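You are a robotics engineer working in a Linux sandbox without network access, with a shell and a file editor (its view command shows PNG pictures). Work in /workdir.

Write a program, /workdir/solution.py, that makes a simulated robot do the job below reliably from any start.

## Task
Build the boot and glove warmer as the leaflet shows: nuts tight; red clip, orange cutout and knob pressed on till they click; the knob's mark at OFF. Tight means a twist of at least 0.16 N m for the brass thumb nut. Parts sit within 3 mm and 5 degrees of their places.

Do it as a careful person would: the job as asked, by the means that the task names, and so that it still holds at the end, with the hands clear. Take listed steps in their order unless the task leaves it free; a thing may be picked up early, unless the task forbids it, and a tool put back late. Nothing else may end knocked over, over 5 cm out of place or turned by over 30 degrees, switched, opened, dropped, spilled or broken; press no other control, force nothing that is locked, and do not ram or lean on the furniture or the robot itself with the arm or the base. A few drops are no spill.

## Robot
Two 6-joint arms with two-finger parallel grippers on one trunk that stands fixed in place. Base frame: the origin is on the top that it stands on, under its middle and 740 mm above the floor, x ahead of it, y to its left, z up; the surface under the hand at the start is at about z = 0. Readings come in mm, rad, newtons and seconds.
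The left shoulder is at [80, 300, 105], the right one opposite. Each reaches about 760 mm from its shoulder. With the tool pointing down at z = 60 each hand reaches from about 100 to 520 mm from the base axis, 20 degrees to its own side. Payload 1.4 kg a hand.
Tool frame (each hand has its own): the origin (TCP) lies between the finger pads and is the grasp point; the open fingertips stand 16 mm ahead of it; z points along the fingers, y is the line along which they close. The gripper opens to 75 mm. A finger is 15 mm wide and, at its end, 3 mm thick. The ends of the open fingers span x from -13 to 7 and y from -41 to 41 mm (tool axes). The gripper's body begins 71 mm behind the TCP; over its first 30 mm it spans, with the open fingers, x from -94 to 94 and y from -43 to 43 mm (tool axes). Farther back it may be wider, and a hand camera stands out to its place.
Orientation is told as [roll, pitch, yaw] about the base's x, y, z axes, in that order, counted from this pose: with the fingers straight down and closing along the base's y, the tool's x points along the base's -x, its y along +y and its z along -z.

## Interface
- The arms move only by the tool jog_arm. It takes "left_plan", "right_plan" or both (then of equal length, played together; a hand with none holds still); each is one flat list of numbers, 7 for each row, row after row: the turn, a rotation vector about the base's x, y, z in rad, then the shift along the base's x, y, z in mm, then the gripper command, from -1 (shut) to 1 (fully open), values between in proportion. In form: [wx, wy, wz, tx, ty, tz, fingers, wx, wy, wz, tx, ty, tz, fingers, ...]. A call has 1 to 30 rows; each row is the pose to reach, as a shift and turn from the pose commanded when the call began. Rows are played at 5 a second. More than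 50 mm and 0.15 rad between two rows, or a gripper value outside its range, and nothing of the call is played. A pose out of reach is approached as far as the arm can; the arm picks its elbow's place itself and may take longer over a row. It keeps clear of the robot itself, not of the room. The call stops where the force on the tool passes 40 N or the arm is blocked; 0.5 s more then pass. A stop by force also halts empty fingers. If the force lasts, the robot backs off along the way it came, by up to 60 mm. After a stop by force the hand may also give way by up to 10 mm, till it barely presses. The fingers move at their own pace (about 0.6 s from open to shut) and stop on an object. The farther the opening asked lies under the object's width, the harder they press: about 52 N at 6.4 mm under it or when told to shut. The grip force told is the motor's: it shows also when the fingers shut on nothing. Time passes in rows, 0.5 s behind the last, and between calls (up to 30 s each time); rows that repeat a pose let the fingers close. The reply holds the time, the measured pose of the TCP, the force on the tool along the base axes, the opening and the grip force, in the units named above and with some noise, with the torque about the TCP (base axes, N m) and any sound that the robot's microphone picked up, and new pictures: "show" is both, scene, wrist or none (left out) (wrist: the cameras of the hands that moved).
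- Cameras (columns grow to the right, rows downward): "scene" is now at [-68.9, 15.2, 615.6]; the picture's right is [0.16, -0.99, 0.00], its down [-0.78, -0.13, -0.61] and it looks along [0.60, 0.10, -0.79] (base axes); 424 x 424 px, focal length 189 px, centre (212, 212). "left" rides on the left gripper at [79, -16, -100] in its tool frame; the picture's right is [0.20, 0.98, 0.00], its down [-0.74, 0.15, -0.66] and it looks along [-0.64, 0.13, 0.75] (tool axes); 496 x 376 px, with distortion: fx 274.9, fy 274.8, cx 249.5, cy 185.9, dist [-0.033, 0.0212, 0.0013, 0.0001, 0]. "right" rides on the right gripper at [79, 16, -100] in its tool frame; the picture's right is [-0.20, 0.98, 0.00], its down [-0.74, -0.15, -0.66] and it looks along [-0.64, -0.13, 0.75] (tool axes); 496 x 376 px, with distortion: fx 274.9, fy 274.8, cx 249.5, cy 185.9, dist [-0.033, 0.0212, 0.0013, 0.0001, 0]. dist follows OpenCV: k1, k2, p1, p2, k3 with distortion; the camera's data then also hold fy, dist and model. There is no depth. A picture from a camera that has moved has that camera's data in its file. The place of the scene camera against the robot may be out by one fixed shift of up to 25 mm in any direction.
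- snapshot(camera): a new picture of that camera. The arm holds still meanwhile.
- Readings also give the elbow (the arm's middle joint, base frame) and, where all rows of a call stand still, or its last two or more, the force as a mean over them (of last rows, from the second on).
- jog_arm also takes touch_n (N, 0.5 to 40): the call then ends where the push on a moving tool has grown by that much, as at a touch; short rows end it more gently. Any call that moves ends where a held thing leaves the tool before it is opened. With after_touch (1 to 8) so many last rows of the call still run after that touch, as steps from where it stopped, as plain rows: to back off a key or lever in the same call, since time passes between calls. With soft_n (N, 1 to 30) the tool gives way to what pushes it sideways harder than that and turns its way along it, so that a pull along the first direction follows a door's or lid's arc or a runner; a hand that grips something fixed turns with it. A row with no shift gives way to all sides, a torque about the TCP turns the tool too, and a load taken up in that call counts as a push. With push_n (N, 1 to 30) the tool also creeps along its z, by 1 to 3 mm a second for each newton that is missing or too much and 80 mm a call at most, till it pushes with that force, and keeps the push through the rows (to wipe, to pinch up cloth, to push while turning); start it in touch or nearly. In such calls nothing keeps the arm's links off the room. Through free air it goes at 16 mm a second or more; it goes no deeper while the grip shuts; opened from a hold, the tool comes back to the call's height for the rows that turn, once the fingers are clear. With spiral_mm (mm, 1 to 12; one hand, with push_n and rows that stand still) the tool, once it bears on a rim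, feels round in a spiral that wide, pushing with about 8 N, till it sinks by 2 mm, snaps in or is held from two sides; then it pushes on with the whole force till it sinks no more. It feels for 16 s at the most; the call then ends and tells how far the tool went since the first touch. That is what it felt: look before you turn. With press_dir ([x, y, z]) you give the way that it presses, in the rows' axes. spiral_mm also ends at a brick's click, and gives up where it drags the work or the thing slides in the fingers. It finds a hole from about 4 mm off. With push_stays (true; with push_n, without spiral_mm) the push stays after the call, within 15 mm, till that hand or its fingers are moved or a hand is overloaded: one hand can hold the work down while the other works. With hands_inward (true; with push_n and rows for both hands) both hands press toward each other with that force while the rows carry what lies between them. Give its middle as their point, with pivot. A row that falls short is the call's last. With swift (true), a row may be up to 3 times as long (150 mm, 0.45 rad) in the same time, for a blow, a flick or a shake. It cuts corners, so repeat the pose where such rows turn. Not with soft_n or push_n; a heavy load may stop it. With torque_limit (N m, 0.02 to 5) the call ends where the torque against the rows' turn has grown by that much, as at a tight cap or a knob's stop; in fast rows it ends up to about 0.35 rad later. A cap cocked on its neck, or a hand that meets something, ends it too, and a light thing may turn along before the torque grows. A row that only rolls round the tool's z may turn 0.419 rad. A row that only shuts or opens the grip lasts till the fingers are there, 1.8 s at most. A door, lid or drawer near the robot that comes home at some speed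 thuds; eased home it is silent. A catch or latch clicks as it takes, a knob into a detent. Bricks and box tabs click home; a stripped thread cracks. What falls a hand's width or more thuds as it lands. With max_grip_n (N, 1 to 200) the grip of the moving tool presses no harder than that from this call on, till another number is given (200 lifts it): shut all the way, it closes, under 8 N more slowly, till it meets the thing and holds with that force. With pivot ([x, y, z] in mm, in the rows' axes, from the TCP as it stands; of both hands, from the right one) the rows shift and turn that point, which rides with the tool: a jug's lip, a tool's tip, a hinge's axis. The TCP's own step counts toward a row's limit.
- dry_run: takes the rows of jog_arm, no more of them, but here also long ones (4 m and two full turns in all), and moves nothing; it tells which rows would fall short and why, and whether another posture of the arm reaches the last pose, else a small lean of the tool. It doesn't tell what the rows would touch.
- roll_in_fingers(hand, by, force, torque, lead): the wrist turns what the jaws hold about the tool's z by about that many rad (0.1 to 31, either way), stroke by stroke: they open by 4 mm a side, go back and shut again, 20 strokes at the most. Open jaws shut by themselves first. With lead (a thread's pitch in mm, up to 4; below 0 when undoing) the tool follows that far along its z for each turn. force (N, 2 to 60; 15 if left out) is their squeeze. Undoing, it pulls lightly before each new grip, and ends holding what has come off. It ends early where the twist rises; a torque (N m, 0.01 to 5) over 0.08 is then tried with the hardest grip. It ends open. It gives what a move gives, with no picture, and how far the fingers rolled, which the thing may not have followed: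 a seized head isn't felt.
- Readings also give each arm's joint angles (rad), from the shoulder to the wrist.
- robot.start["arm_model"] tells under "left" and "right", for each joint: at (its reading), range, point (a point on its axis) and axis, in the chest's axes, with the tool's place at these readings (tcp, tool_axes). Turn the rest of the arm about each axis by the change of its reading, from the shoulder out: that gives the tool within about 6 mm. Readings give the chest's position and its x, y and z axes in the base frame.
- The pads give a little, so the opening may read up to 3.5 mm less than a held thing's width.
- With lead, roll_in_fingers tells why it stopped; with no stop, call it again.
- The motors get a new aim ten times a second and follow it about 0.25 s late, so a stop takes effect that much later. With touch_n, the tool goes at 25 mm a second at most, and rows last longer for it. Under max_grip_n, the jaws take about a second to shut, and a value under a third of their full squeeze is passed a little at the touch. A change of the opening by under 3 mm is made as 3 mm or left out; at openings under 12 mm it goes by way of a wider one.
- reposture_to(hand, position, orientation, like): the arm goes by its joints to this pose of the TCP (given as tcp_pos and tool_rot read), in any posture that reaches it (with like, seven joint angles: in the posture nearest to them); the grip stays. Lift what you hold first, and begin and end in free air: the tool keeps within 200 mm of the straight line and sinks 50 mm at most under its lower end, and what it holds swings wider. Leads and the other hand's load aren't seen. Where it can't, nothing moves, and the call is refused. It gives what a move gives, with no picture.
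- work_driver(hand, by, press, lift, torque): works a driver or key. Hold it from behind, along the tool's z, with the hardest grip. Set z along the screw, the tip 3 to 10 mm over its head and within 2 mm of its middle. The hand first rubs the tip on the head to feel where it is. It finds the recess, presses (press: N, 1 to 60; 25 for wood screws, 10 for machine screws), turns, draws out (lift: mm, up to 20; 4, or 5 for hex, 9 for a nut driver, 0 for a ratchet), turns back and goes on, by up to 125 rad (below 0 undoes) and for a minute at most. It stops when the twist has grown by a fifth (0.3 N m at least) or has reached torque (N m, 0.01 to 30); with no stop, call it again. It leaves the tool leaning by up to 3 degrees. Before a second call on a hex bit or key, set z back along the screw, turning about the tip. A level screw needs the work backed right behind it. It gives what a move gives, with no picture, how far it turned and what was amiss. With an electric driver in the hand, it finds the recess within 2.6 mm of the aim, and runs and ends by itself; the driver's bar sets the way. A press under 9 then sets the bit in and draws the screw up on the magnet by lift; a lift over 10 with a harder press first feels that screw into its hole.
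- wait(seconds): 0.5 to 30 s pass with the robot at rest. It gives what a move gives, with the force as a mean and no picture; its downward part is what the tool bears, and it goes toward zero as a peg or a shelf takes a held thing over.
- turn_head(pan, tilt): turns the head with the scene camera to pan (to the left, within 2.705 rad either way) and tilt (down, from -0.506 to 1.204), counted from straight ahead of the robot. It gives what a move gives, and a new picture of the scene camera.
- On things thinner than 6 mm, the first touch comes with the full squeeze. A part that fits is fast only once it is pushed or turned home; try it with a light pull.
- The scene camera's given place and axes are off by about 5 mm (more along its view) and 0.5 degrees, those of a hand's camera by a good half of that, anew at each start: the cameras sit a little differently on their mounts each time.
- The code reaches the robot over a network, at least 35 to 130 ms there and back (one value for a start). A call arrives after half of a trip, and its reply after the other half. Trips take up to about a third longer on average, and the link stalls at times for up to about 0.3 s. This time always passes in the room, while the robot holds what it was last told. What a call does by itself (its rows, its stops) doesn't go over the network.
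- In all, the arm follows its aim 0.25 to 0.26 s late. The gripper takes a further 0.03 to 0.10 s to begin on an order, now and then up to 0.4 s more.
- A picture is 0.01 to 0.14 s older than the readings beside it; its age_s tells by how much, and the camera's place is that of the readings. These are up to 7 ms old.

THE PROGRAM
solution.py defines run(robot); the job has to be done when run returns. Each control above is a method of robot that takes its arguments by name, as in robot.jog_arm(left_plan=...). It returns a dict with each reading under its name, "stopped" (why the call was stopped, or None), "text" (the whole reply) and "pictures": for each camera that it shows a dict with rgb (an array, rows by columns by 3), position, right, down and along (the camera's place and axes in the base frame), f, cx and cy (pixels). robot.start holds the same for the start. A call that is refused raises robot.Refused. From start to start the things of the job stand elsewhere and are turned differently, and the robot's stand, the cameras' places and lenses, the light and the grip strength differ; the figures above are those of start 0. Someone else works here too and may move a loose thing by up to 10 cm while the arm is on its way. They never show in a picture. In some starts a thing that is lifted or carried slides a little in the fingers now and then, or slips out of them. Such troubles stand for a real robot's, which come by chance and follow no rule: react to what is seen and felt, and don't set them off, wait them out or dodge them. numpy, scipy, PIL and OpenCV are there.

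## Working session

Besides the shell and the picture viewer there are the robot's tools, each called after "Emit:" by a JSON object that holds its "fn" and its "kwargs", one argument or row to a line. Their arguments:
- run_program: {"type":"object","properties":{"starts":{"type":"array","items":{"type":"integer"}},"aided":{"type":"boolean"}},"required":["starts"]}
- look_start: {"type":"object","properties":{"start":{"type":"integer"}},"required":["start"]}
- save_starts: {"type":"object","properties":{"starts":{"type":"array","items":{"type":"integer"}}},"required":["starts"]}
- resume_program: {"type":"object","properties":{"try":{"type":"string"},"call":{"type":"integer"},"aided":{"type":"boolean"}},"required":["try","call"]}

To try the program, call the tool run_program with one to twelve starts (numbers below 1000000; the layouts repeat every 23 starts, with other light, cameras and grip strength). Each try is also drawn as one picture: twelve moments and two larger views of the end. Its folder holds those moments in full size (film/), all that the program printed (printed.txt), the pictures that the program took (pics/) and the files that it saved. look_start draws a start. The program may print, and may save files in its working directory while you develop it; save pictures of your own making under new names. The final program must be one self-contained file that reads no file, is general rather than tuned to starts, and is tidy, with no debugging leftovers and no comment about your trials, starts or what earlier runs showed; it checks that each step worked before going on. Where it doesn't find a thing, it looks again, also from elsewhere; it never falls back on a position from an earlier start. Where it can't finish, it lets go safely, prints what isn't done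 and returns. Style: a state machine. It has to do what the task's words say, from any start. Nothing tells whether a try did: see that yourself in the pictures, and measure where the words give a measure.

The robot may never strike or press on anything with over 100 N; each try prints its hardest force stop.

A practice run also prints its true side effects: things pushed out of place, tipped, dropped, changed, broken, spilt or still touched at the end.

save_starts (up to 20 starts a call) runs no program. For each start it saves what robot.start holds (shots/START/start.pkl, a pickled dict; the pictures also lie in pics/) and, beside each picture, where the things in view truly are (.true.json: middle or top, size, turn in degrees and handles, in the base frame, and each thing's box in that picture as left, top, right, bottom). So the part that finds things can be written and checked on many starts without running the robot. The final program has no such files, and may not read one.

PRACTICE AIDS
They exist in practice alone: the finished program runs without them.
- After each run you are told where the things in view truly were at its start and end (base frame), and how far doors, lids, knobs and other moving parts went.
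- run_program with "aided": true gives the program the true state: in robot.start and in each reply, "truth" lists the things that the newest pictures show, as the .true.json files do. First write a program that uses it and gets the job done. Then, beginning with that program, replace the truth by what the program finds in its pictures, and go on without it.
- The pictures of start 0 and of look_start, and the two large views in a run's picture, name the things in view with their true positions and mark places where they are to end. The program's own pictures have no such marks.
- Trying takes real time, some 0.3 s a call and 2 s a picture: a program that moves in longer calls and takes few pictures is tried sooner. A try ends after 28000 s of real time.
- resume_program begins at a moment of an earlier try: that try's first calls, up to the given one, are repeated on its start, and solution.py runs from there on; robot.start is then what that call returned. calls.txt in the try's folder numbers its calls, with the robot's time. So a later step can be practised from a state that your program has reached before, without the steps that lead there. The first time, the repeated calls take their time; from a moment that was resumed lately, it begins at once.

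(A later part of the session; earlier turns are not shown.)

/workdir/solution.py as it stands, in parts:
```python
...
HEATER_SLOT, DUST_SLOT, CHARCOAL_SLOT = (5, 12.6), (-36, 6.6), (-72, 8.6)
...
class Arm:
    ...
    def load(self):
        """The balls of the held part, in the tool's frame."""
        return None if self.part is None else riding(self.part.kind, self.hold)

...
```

View /workdir/v/end70.png

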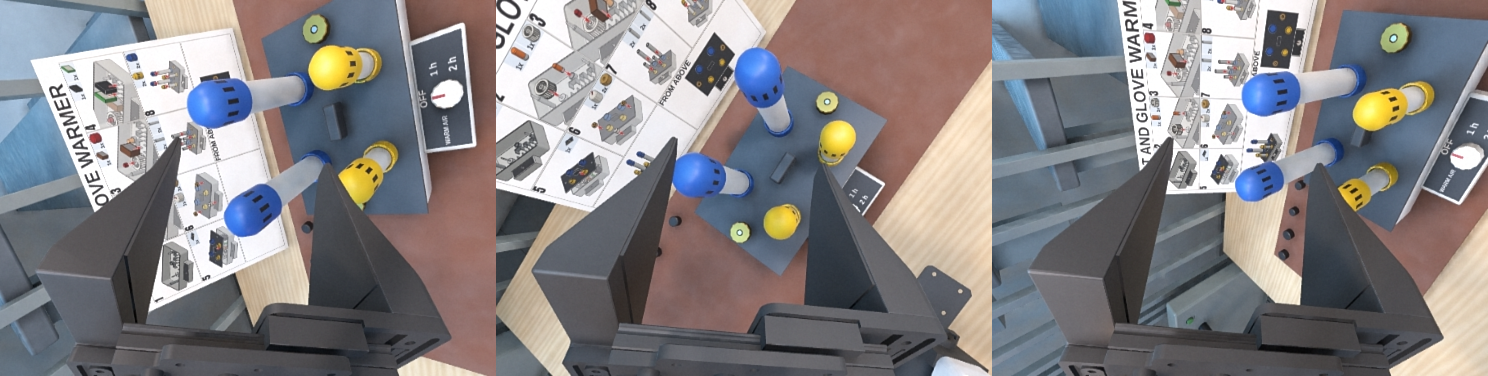

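View /workdir/v/end30.png

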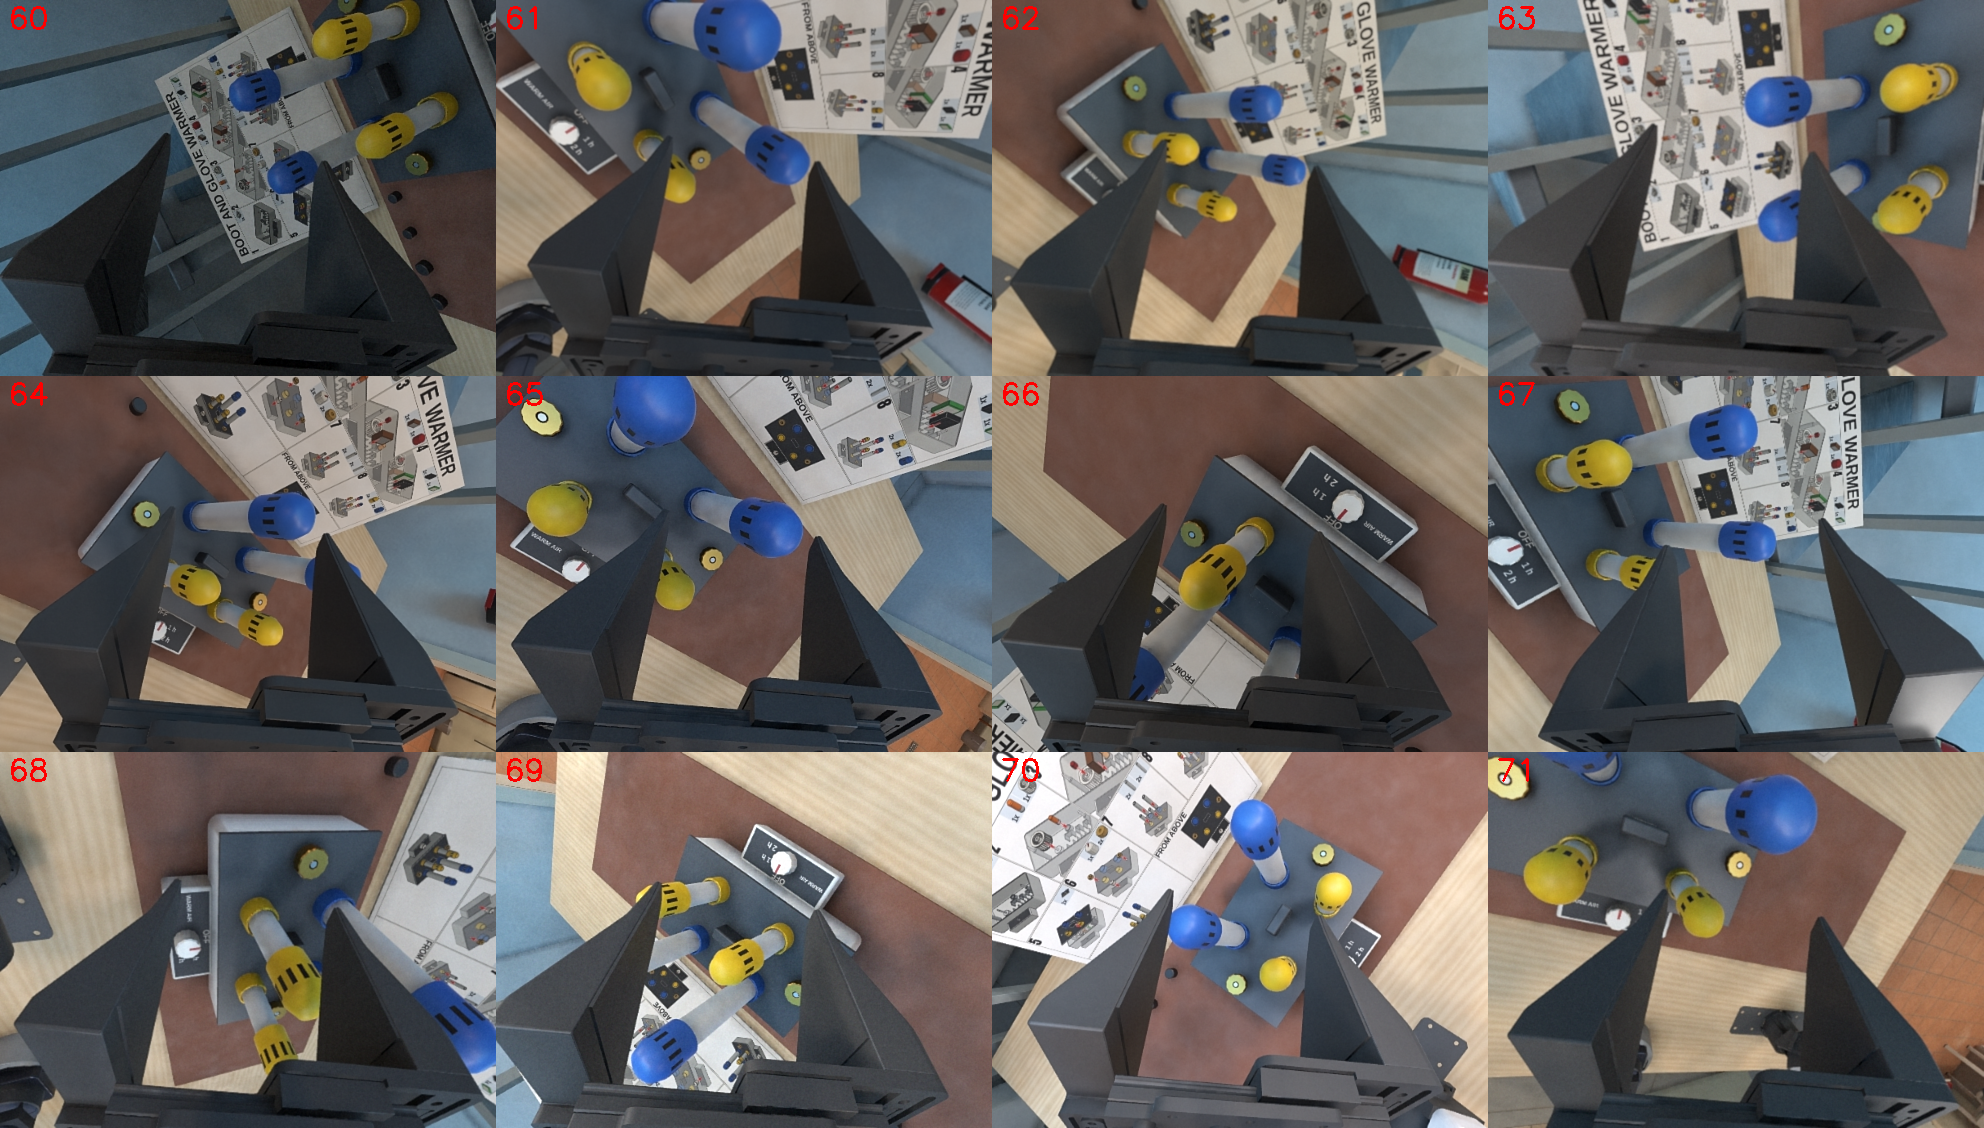

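```bash
cd /workdir && grep -n "^HEATER_SLOT\|^DUST_SLOT\|^CHARCOAL_SLOT\|^SOCKET\|SPINDLE.*=\|^FLOOR\|SLOT.* = " solution.py | head; cat > m31.py <<'E'
import glob,cv2,json,numpy as np
import solution as S
O={60:(295,155),61:(344,205),62:(345,205),63:(345,205),64:(295,105),65:(344,105),66:(345,205),67:(346,-195),68:(345,205),69:(345,5),70:(345,204),71:(345,54)}
ims=[]
for s,o in O.items():
    f=sorted(glob.glob(f'runs/030_start{s}/pics/*.png'),key=lambda p:int(p.split('/')[-1].split('_')[0]))
    good=[]
    for p in f:
        if 'scene' in p: continue
        j=json.load(open(p[:-3]+'json')); R=np.array([j['right'],j['down'],j['along']])
        def pr(P):
            c=R@(np.array(P)-j['position']); return (c[0]/c[2]*j['f']+j['cx'],c[1]/c[2]*j['f']+j['cy'],c[2])
        u,v,d=pr((o[0],o[1]+S.DUST_SLOT[0],50))
        if not(d>0 and 20<u<476 and 10<v<300 and d<330): continue
        im=cv2.imread(p); w=im[max(0,int(v)-35):int(v)+35,max(0,int(u)-35):int(u)+35].astype(float)
        g=((w[...,1]>1.25*w[...,2])&(w[...,1]>1.25*w[...,0])&(w[...,1]>35)).sum()
        if g>150: good.append((p,pr((o[0],o[1],40))))
    print(s,[p.split('/')[-1] for p,_ in good][-9:])
    ims.append([p for p,_ in good])
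import pickle; pickle.dump(ims,open('v/inner.pkl','wb'))
E
python3 m31.py
```

```text
473:FLOOR, RIM, CONSOLE_TOP, GUIDE_TOP, STUD_TOP = 12.0, 66.0, 36.0, 28.0, 88.0
474:SPINDLE, SOCKET, SHAFT = (0, 62), (54, 5), (-110, 0)
476:HEATER_SLOT, DUST_SLOT, CHARCOAL_SLOT = (5, 12.6), (-36, 6.6), (-72, 8.6)
484:              Tube(14, (FLOOR, 22), xy=SPINDLE), Tube(3, (22, 56), xy=SPINDLE),
60 ['262_right.png', '265_right.png', '275_right.png', '319_right.png', '328_right.png']
61 ['341_left.png', '344_left.png', '355_left.png', '370_right.png', '380_right.png']
62 ['256_right.png', '260_right.png', '271_right.png', '287_right.png', '291_right.png', '301_right.png']
63 ['279_left.png', '282_left.png', '292_left.png', '322_left.png', '325_left.png', '327_left.png', '331_left.png', '341_left.png']
64 ['314_right.png', '317_right.png', '328_right.png', '377_right.png', '379_right.png', '389_right.png']
65 ['290_right.png', '293_right.png', '297_right.png', '307_right.png', '323_right.png', '334_right.png']
66 ['253_left.png', '257_left.png', '266_left.png', '297_left.png', '300_left.png', '311_left.png']
67 ['244_right.png', '247_right.png', '257_right.png', '268_right.png', '272_right.png', '281_right.png', '285_right.png']
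68 ['259_right.png', '262_right.png', '298_right.png']
69 ['248_right.png', '251_right.png', '261_right.png', '288_right.png']
70 ['266_right.png', '269_right.png', '281_right.png', '307_right.png']
71 ['255_right.png', '258_right.png', '268_right.png', '284_right.png', '293_right.png']
```

```bash
cd /workdir && python3 - <<'E'
import pickle,cv2,numpy as np
L=pickle.load(open('v/inner.pkl','rb')); ims=[]
for s,l in zip(range(60,72),L):
    im=cv2.imread(l[-1]); cv2.putText(im,f"{s} {l[-1].split('/')[-1][:3]}",(8,28),0,.8,(0,0,255),2); ims.append(im)
cv2.imwrite('v/inner.png',np.vstack([np.hstack(ims[i:i+4]) for i in (0,4,8)]))
E
```

```text
(no output)
```

View /workdir/v/inner.png

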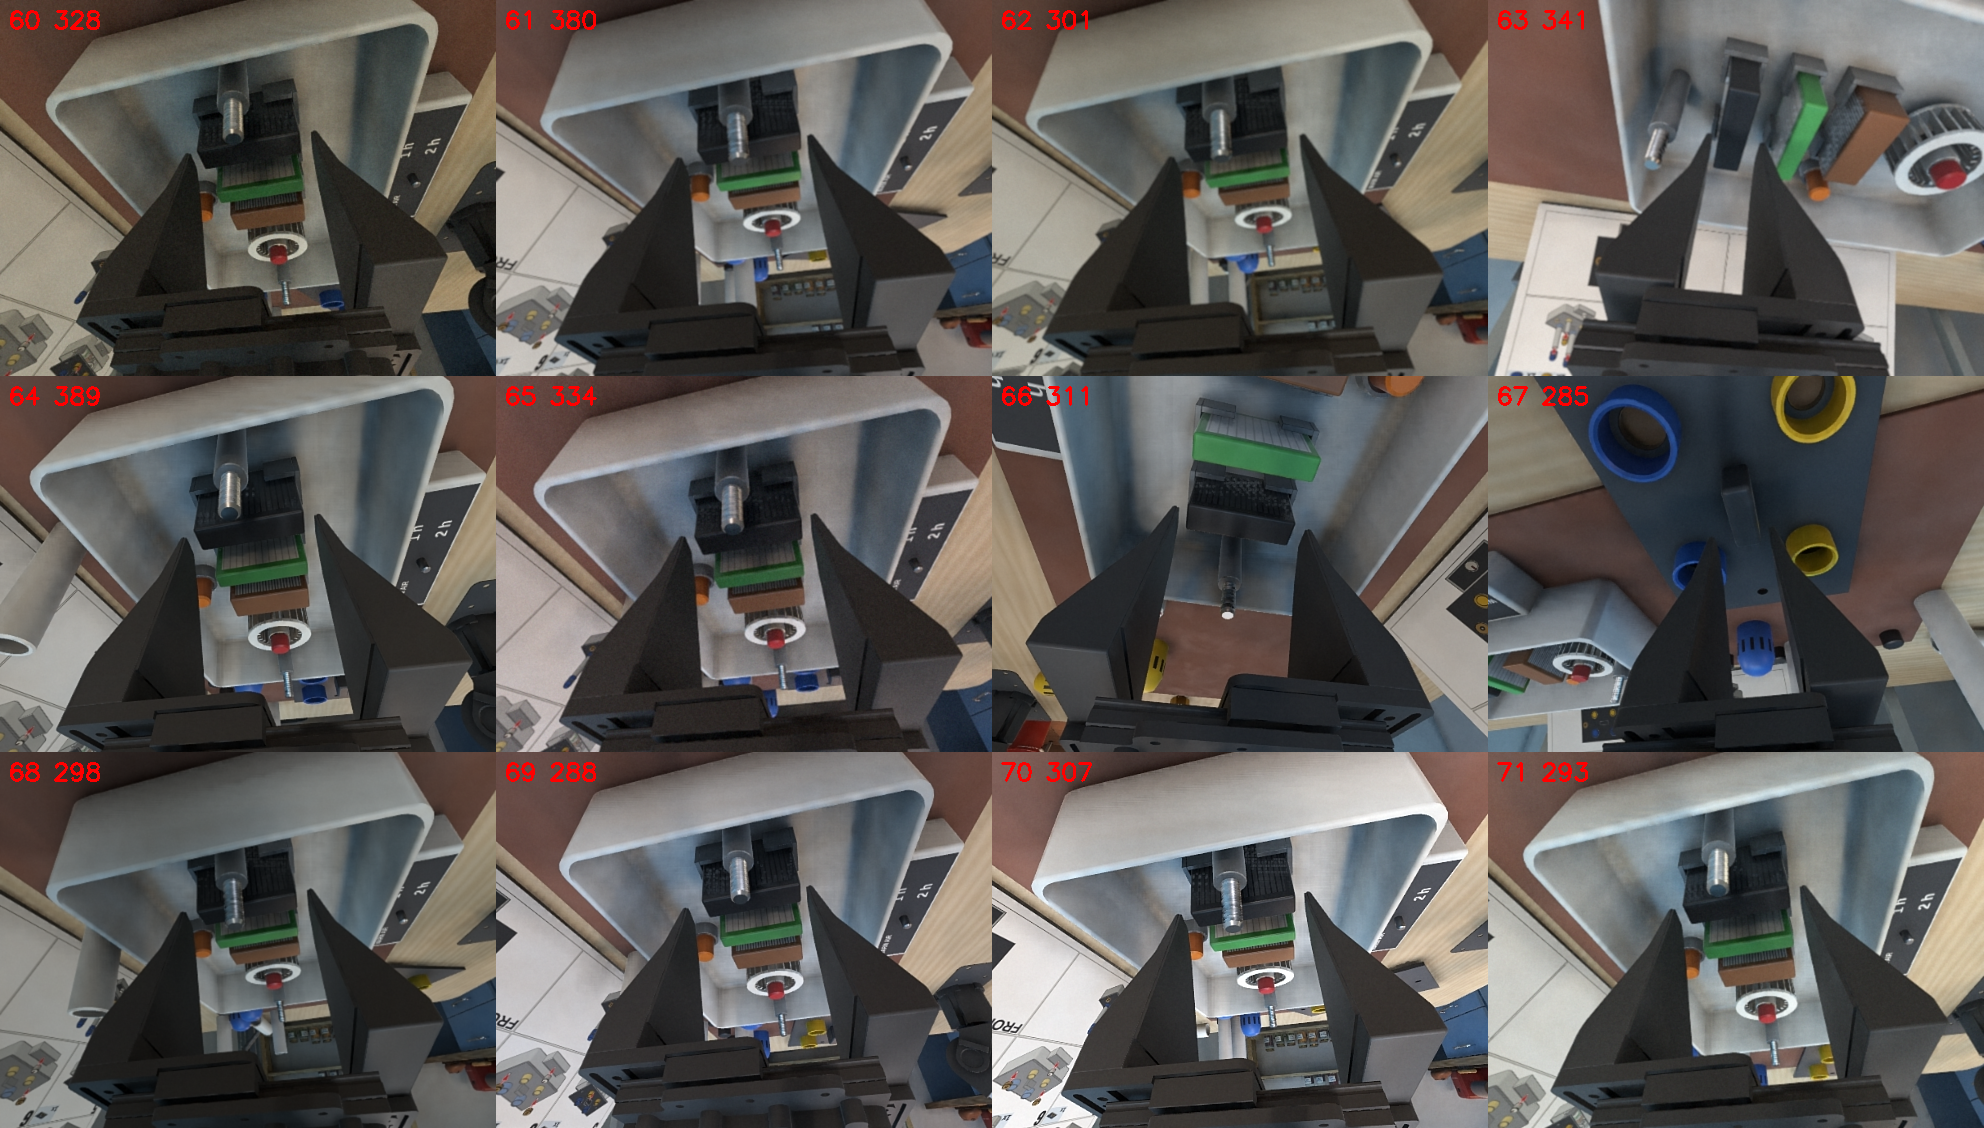

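```bash
cd /workdir && cat > m32.py <<'E'
import glob,cv2,sys,numpy as np
def sheet(items,out,cols=6,sc=0.62):
    ims=[]
    for s,a,b in items:
        for p in sorted(glob.glob(f'runs/030_start{s}/pics/*.png'),key=lambda p:int(p.split('/')[-1].split('_')[0])):
            n=int(p.split('/')[-1].split('_')[0])
            if a<=n<=b and 'scene' not in p:
                im=cv2.resize(cv2.imread(p),None,fx=sc,fy=sc,interpolation=cv2.INTER_AREA); cv2.putText(im,f'{s} {n}',(5,20),0,.6,(0,0,255),2); ims.append(im)
    while len(ims)%cols: ims.append(ims[0]*0)
    cv2.imwrite(out,np.vstack([np.hstack(ims[i:i+cols]) for i in range(0,len(ims),cols)])); print(len(ims))
if __name__=='__main__':
    a=list(map(int,sys.argv[2:])); sheet([a[i:i+3] for i in range(0,len(a),3)],sys.argv[1])
E
python3 m32.py v/a.png 66 205 232 67 257 281 63 185 262; python3 m32.py v/b.png 66 375 480
```

```text
30
18
```

View /workdir/v/a.png

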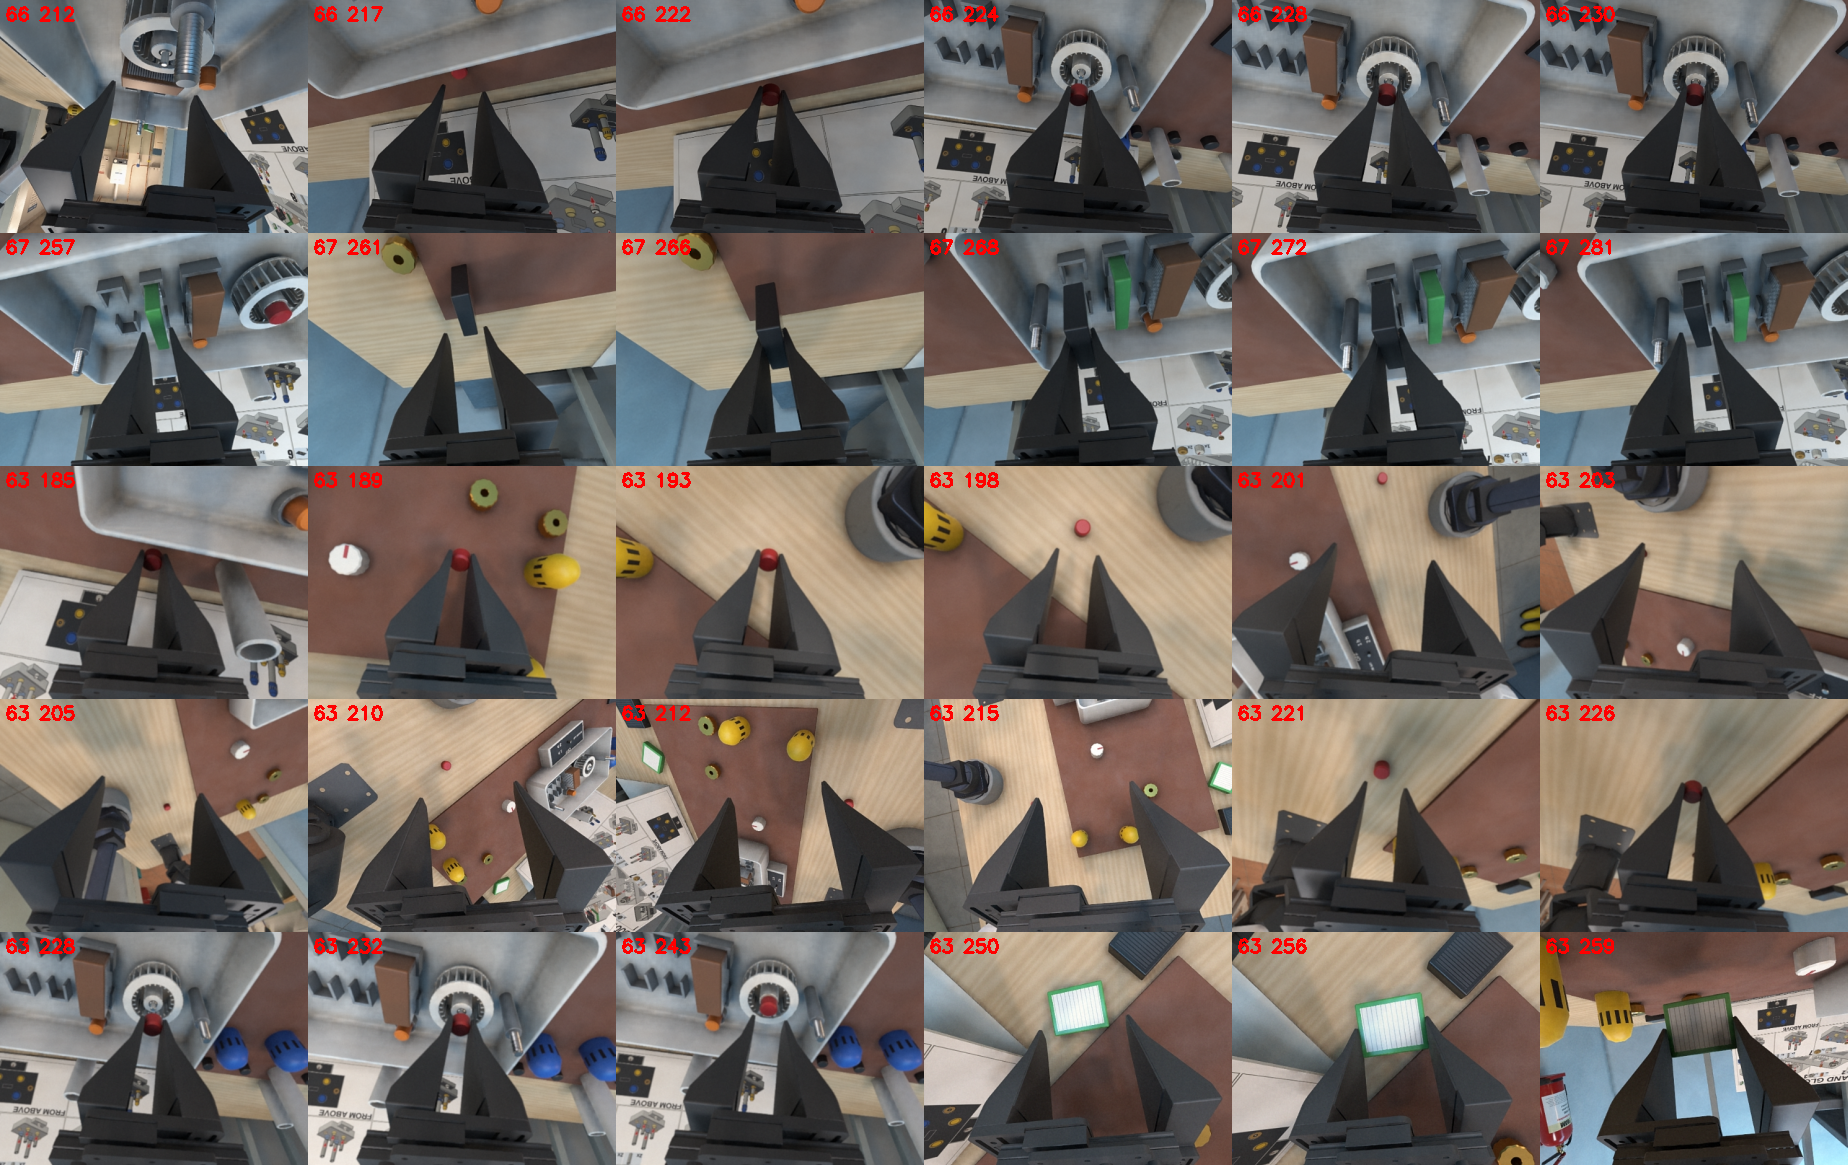

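View /workdir/v/b.png

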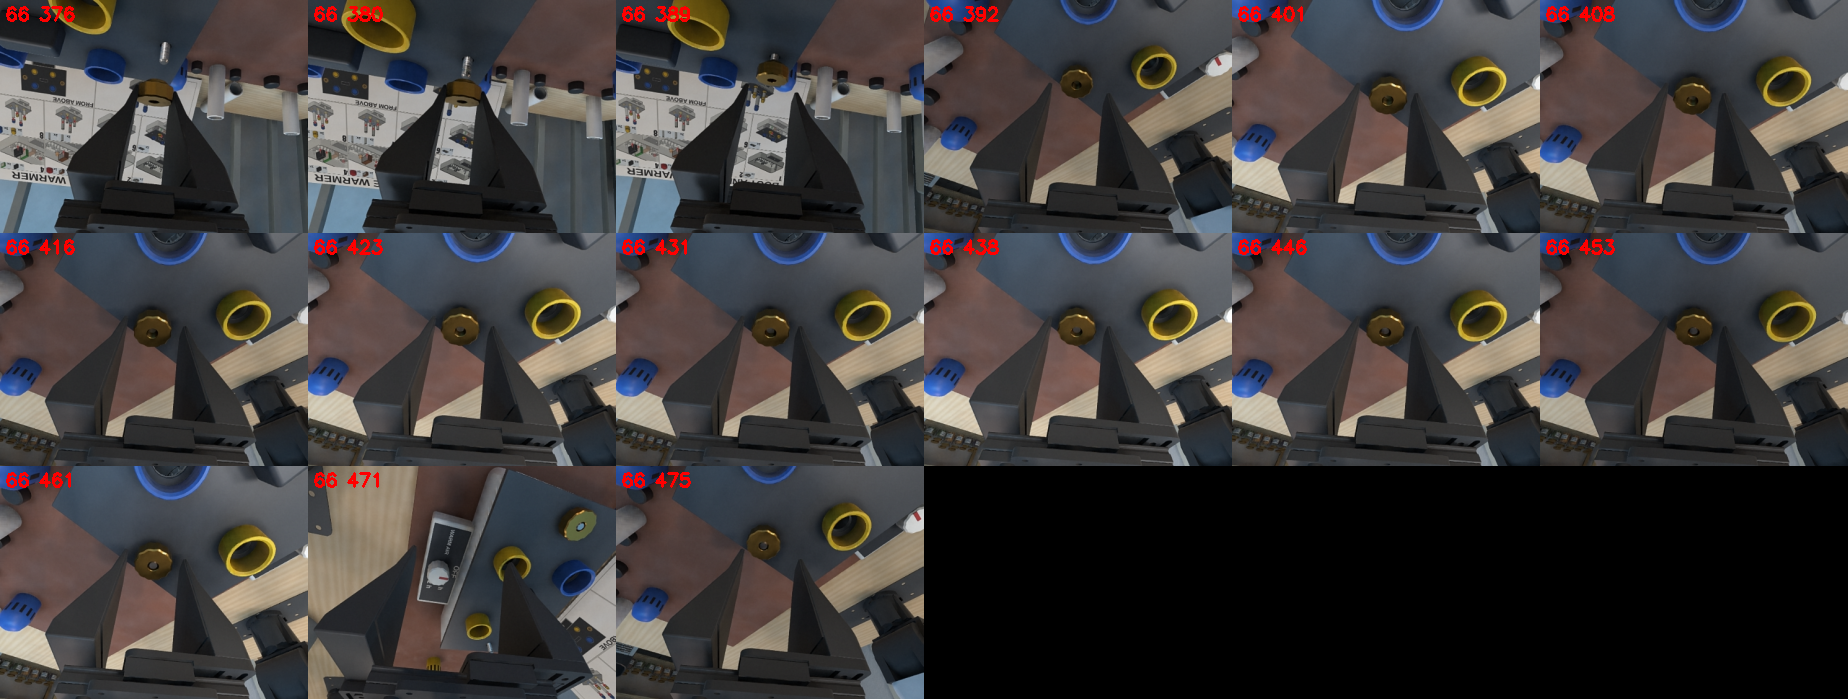

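```bash
cd /workdir && python3 m32.py v/a.png 61 660 830; python3 m32.py v/b.png 68 665 800
```

```text
30
30
```

View /workdir/v/a.png

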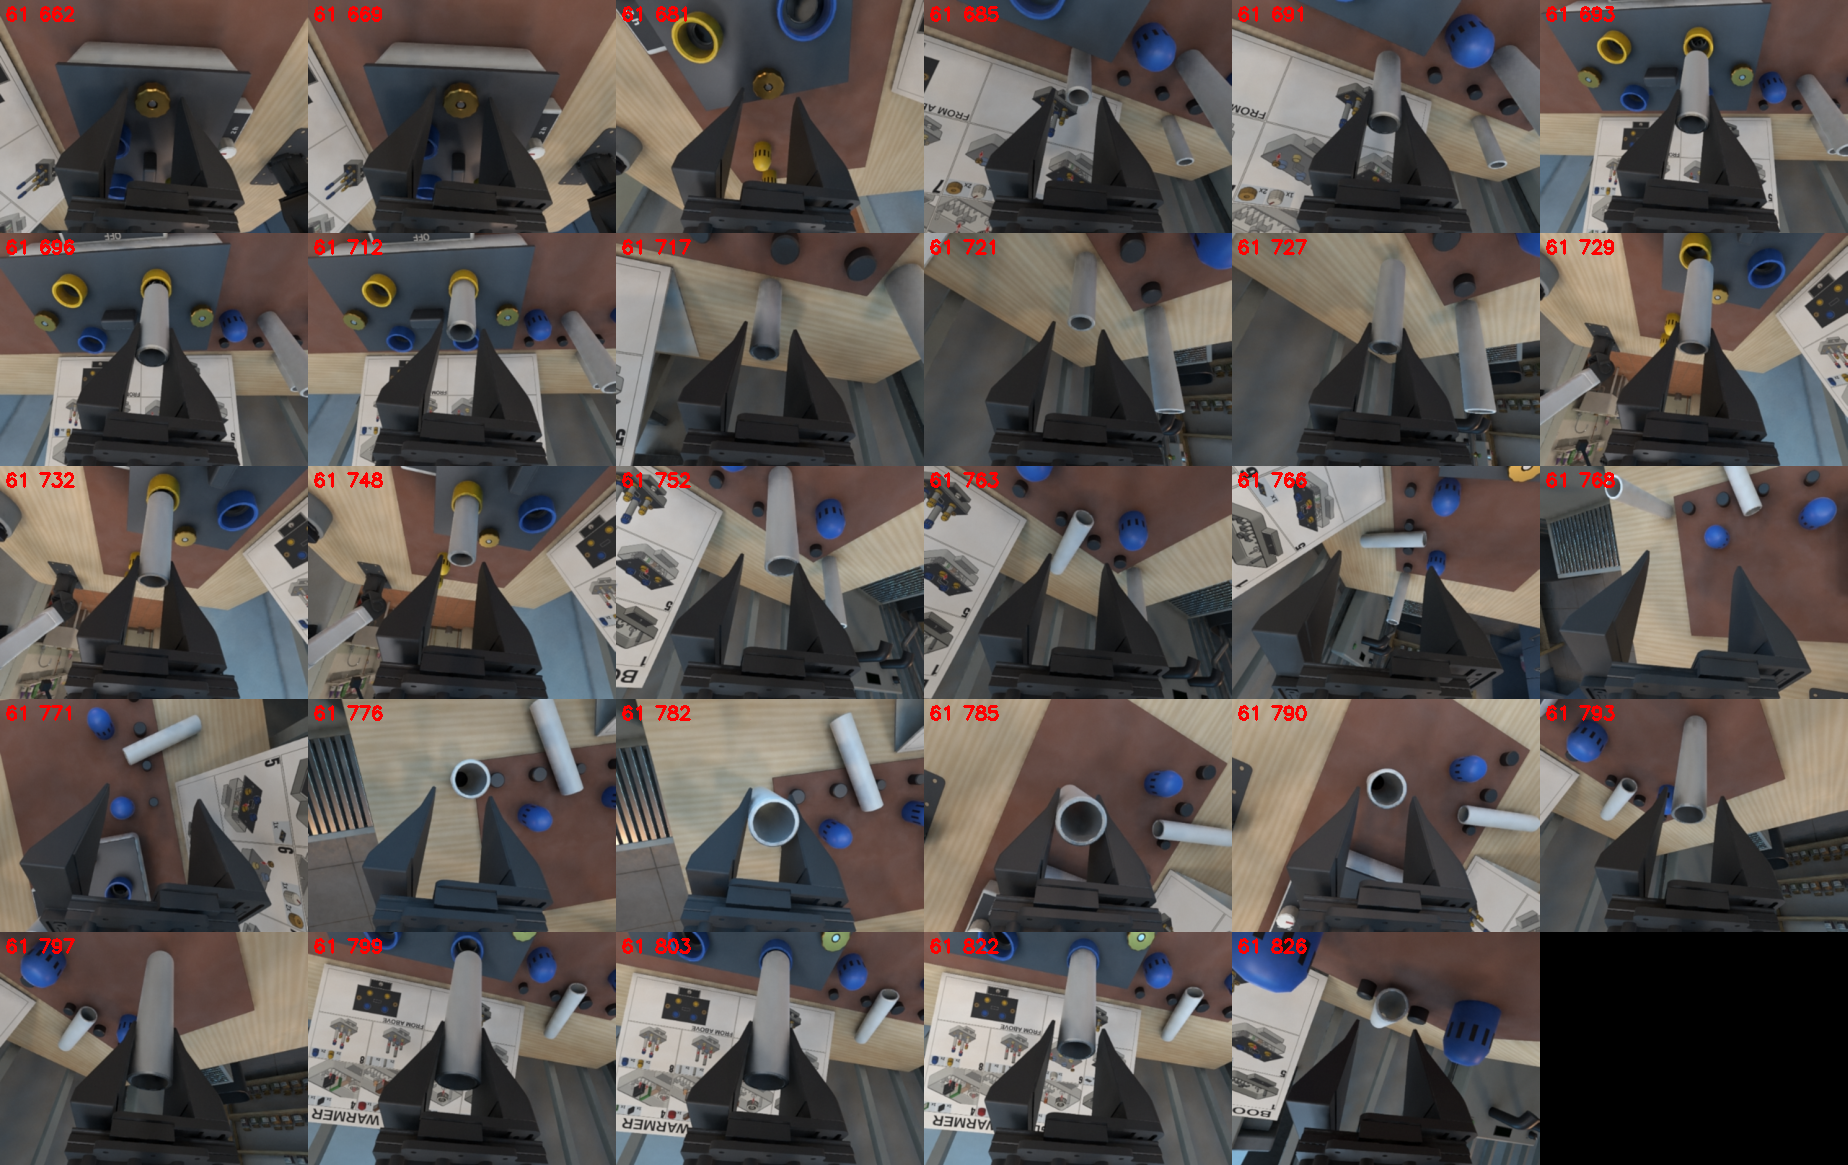

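View /workdir/v/b.png

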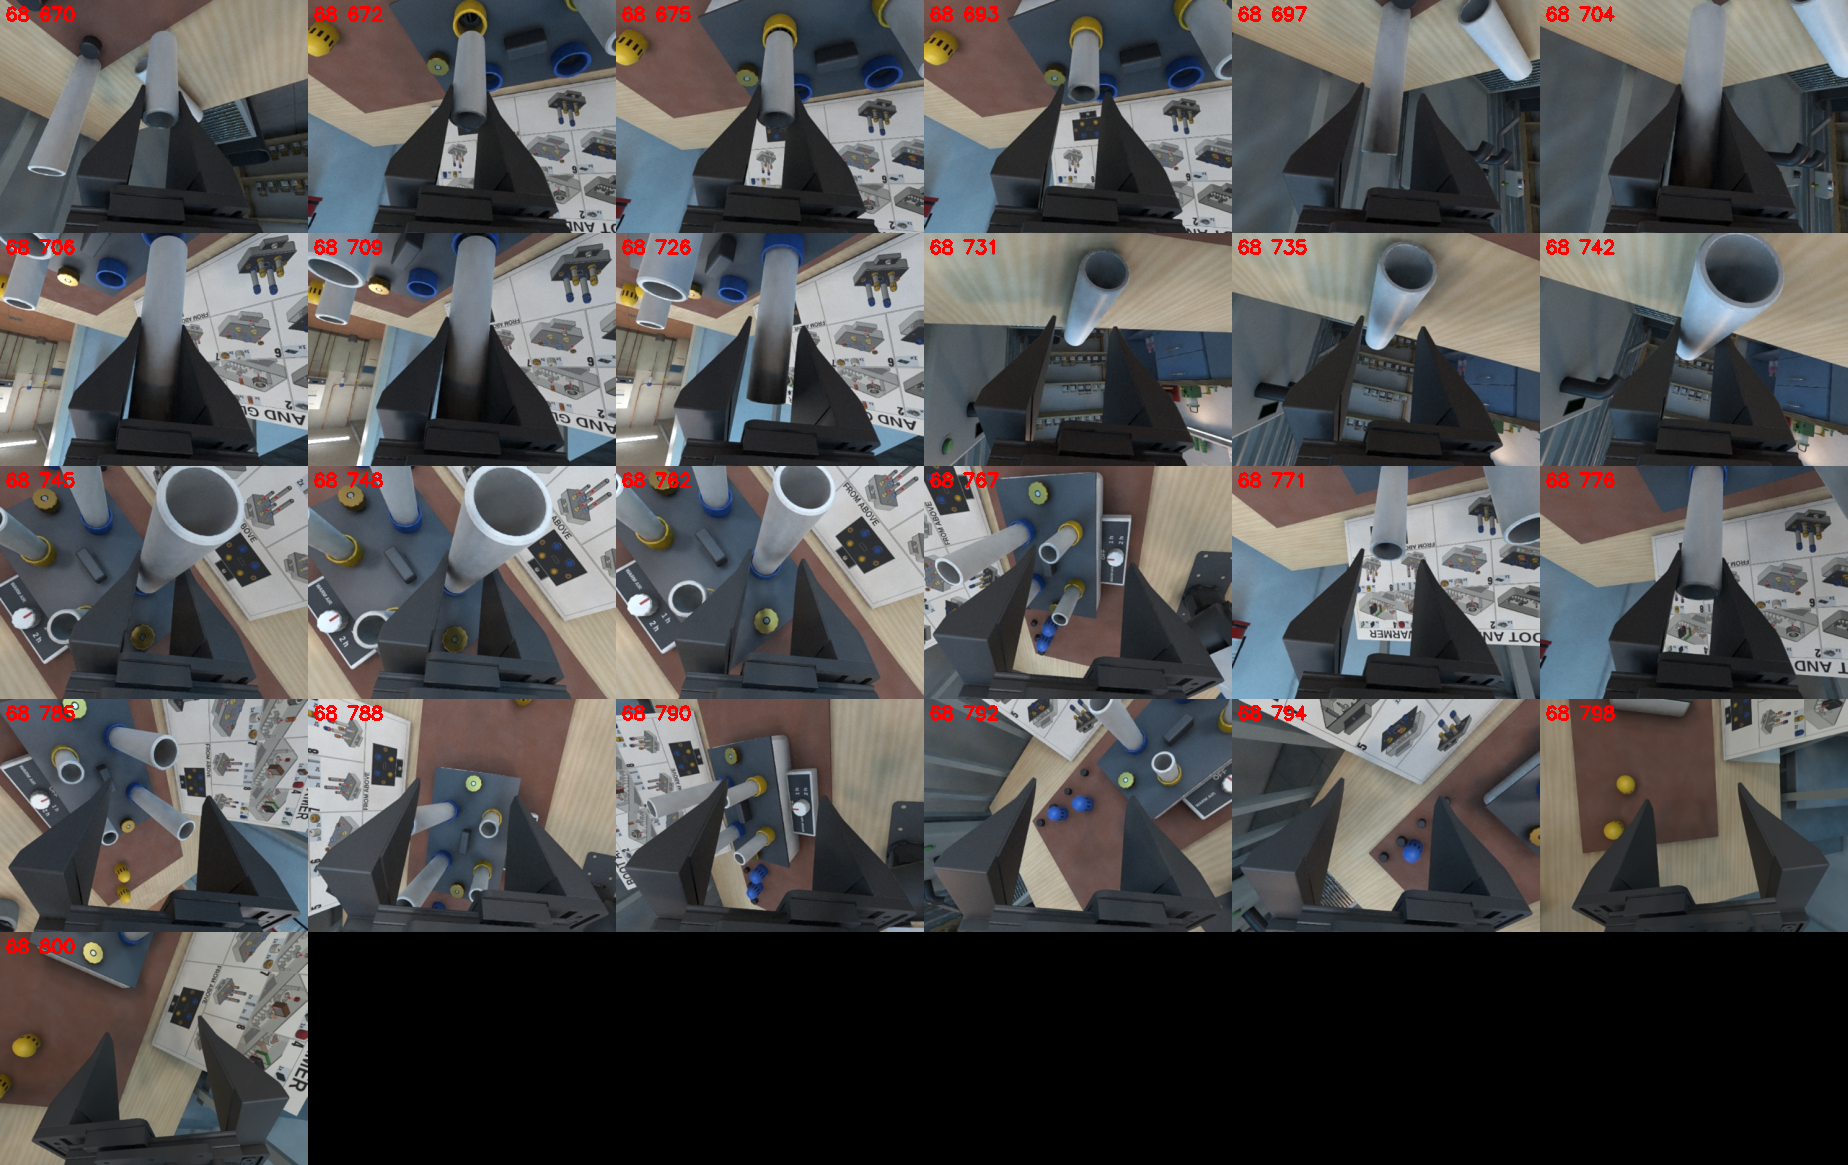

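```bash
cd /workdir && for s in 60 61 64 70; do ls runs/030_start$s/pics | grep png | head -90 | tr '\n' ' ' | sed 's/\.png//g;s/_left/L/g;s/_right/R/g'; echo; done; python3 m32.py v/a.png 61 75 135 70 70 125; python3 m32.py v/b.png 64 150 235 60 276 312
```

```text
000L 000R 000_scene 010L 012L 016L 019L 021L 025L 028L 030L 033L 035L 038L 041L 043L 046L 050L 054L 058R 061R 065R 068R 072R 074R 076R 080R 082R 086R 089R 091R 093R 100R 107R 109R 114R 118R 124R 127R 132R 138L 144L 147L 150L 163L 168L 174L 176L 180L 192L 197R 204R 206R 209R 220R 226L 232L 234L 237L 249L 255R 260R 262R 265R 275R 279R 282R 285R 287R 291R 297R 299R 305R 309R 313R 315R 319R 328R 333L 339L 341L 344L 352L 357R 362R 365R 370R 375L 380L 382L 
000L 000R 000_scene 010L 013L 015L 019L 022L 026L 029L 031L 034L 037L 041L 044L 046L 049L 051L 054L 059R 063R 067R 071R 073R 077R 081R 083R 086R 092R 098R 1005L 1007L 100R 1010L 1014L 1024L 1027L 1029L 105R 109R 114R 118R 123R 129L 132L 135L 137L 141R 147L 152L 155L 158L 170L 174L 181L 183L 186L 198L 204R 210R 212R 218R 224L 230L 233L 236L 240L 243L 250L 265L 269L 275L 277L 281L 292L 297R 303R 305R 310R 314R 320R 322R 327R 334L 338L 341L 344L 355L 359R 364R 
000L 000R 000_scene 010L 012L 016L 019L 021L 025L 028L 030L 033L 037L 039L 042L 046L 049L 053L 059R 063R 066R 070R 074R 077R 080R 082R 086R 088R 095R 102R 104R 110R 113R 120R 123R 128R 134L 141L 143L 146L 160L 164L 170L 172L 175L 188L 194R 198R 201R 205R 207R 212R 218R 220R 226R 230R 236R 240R 245R 248R 254R 257R 260R 272R 277L 283L 285L 289L 300L 306R 312R 314R 317R 328R 332R 336R 340R 342R 347R 351R 356R 359R 364R 367R 371R 373R 377R 379R 389R 394L 
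000L 000R 000_scene 010L 014L 018L 021L 025L 027L 029L 032L 034L 037L 039L 042L 046L 048L 051L 055L 059R 061R 064R 066R 068R 072R 074R 077R 080R 083R 085R 092R 096R 098R 102R 107R 112R 115R 120R 123R 130R 133R 139R 145L 149L 151L 155L 168L 172L 179L 181L 184L 196L 202L 208L 210L 213L 224L 228L 235L 237L 240L 252L 257R 264R 266R 269R 281R 285R 291R 293R 297R 307R 313L 318L 320L 323L 332L 336L 341L 343L 346L 348L 352L 365L 370L 376L 378L 381L 390L 394L 
30
30
```

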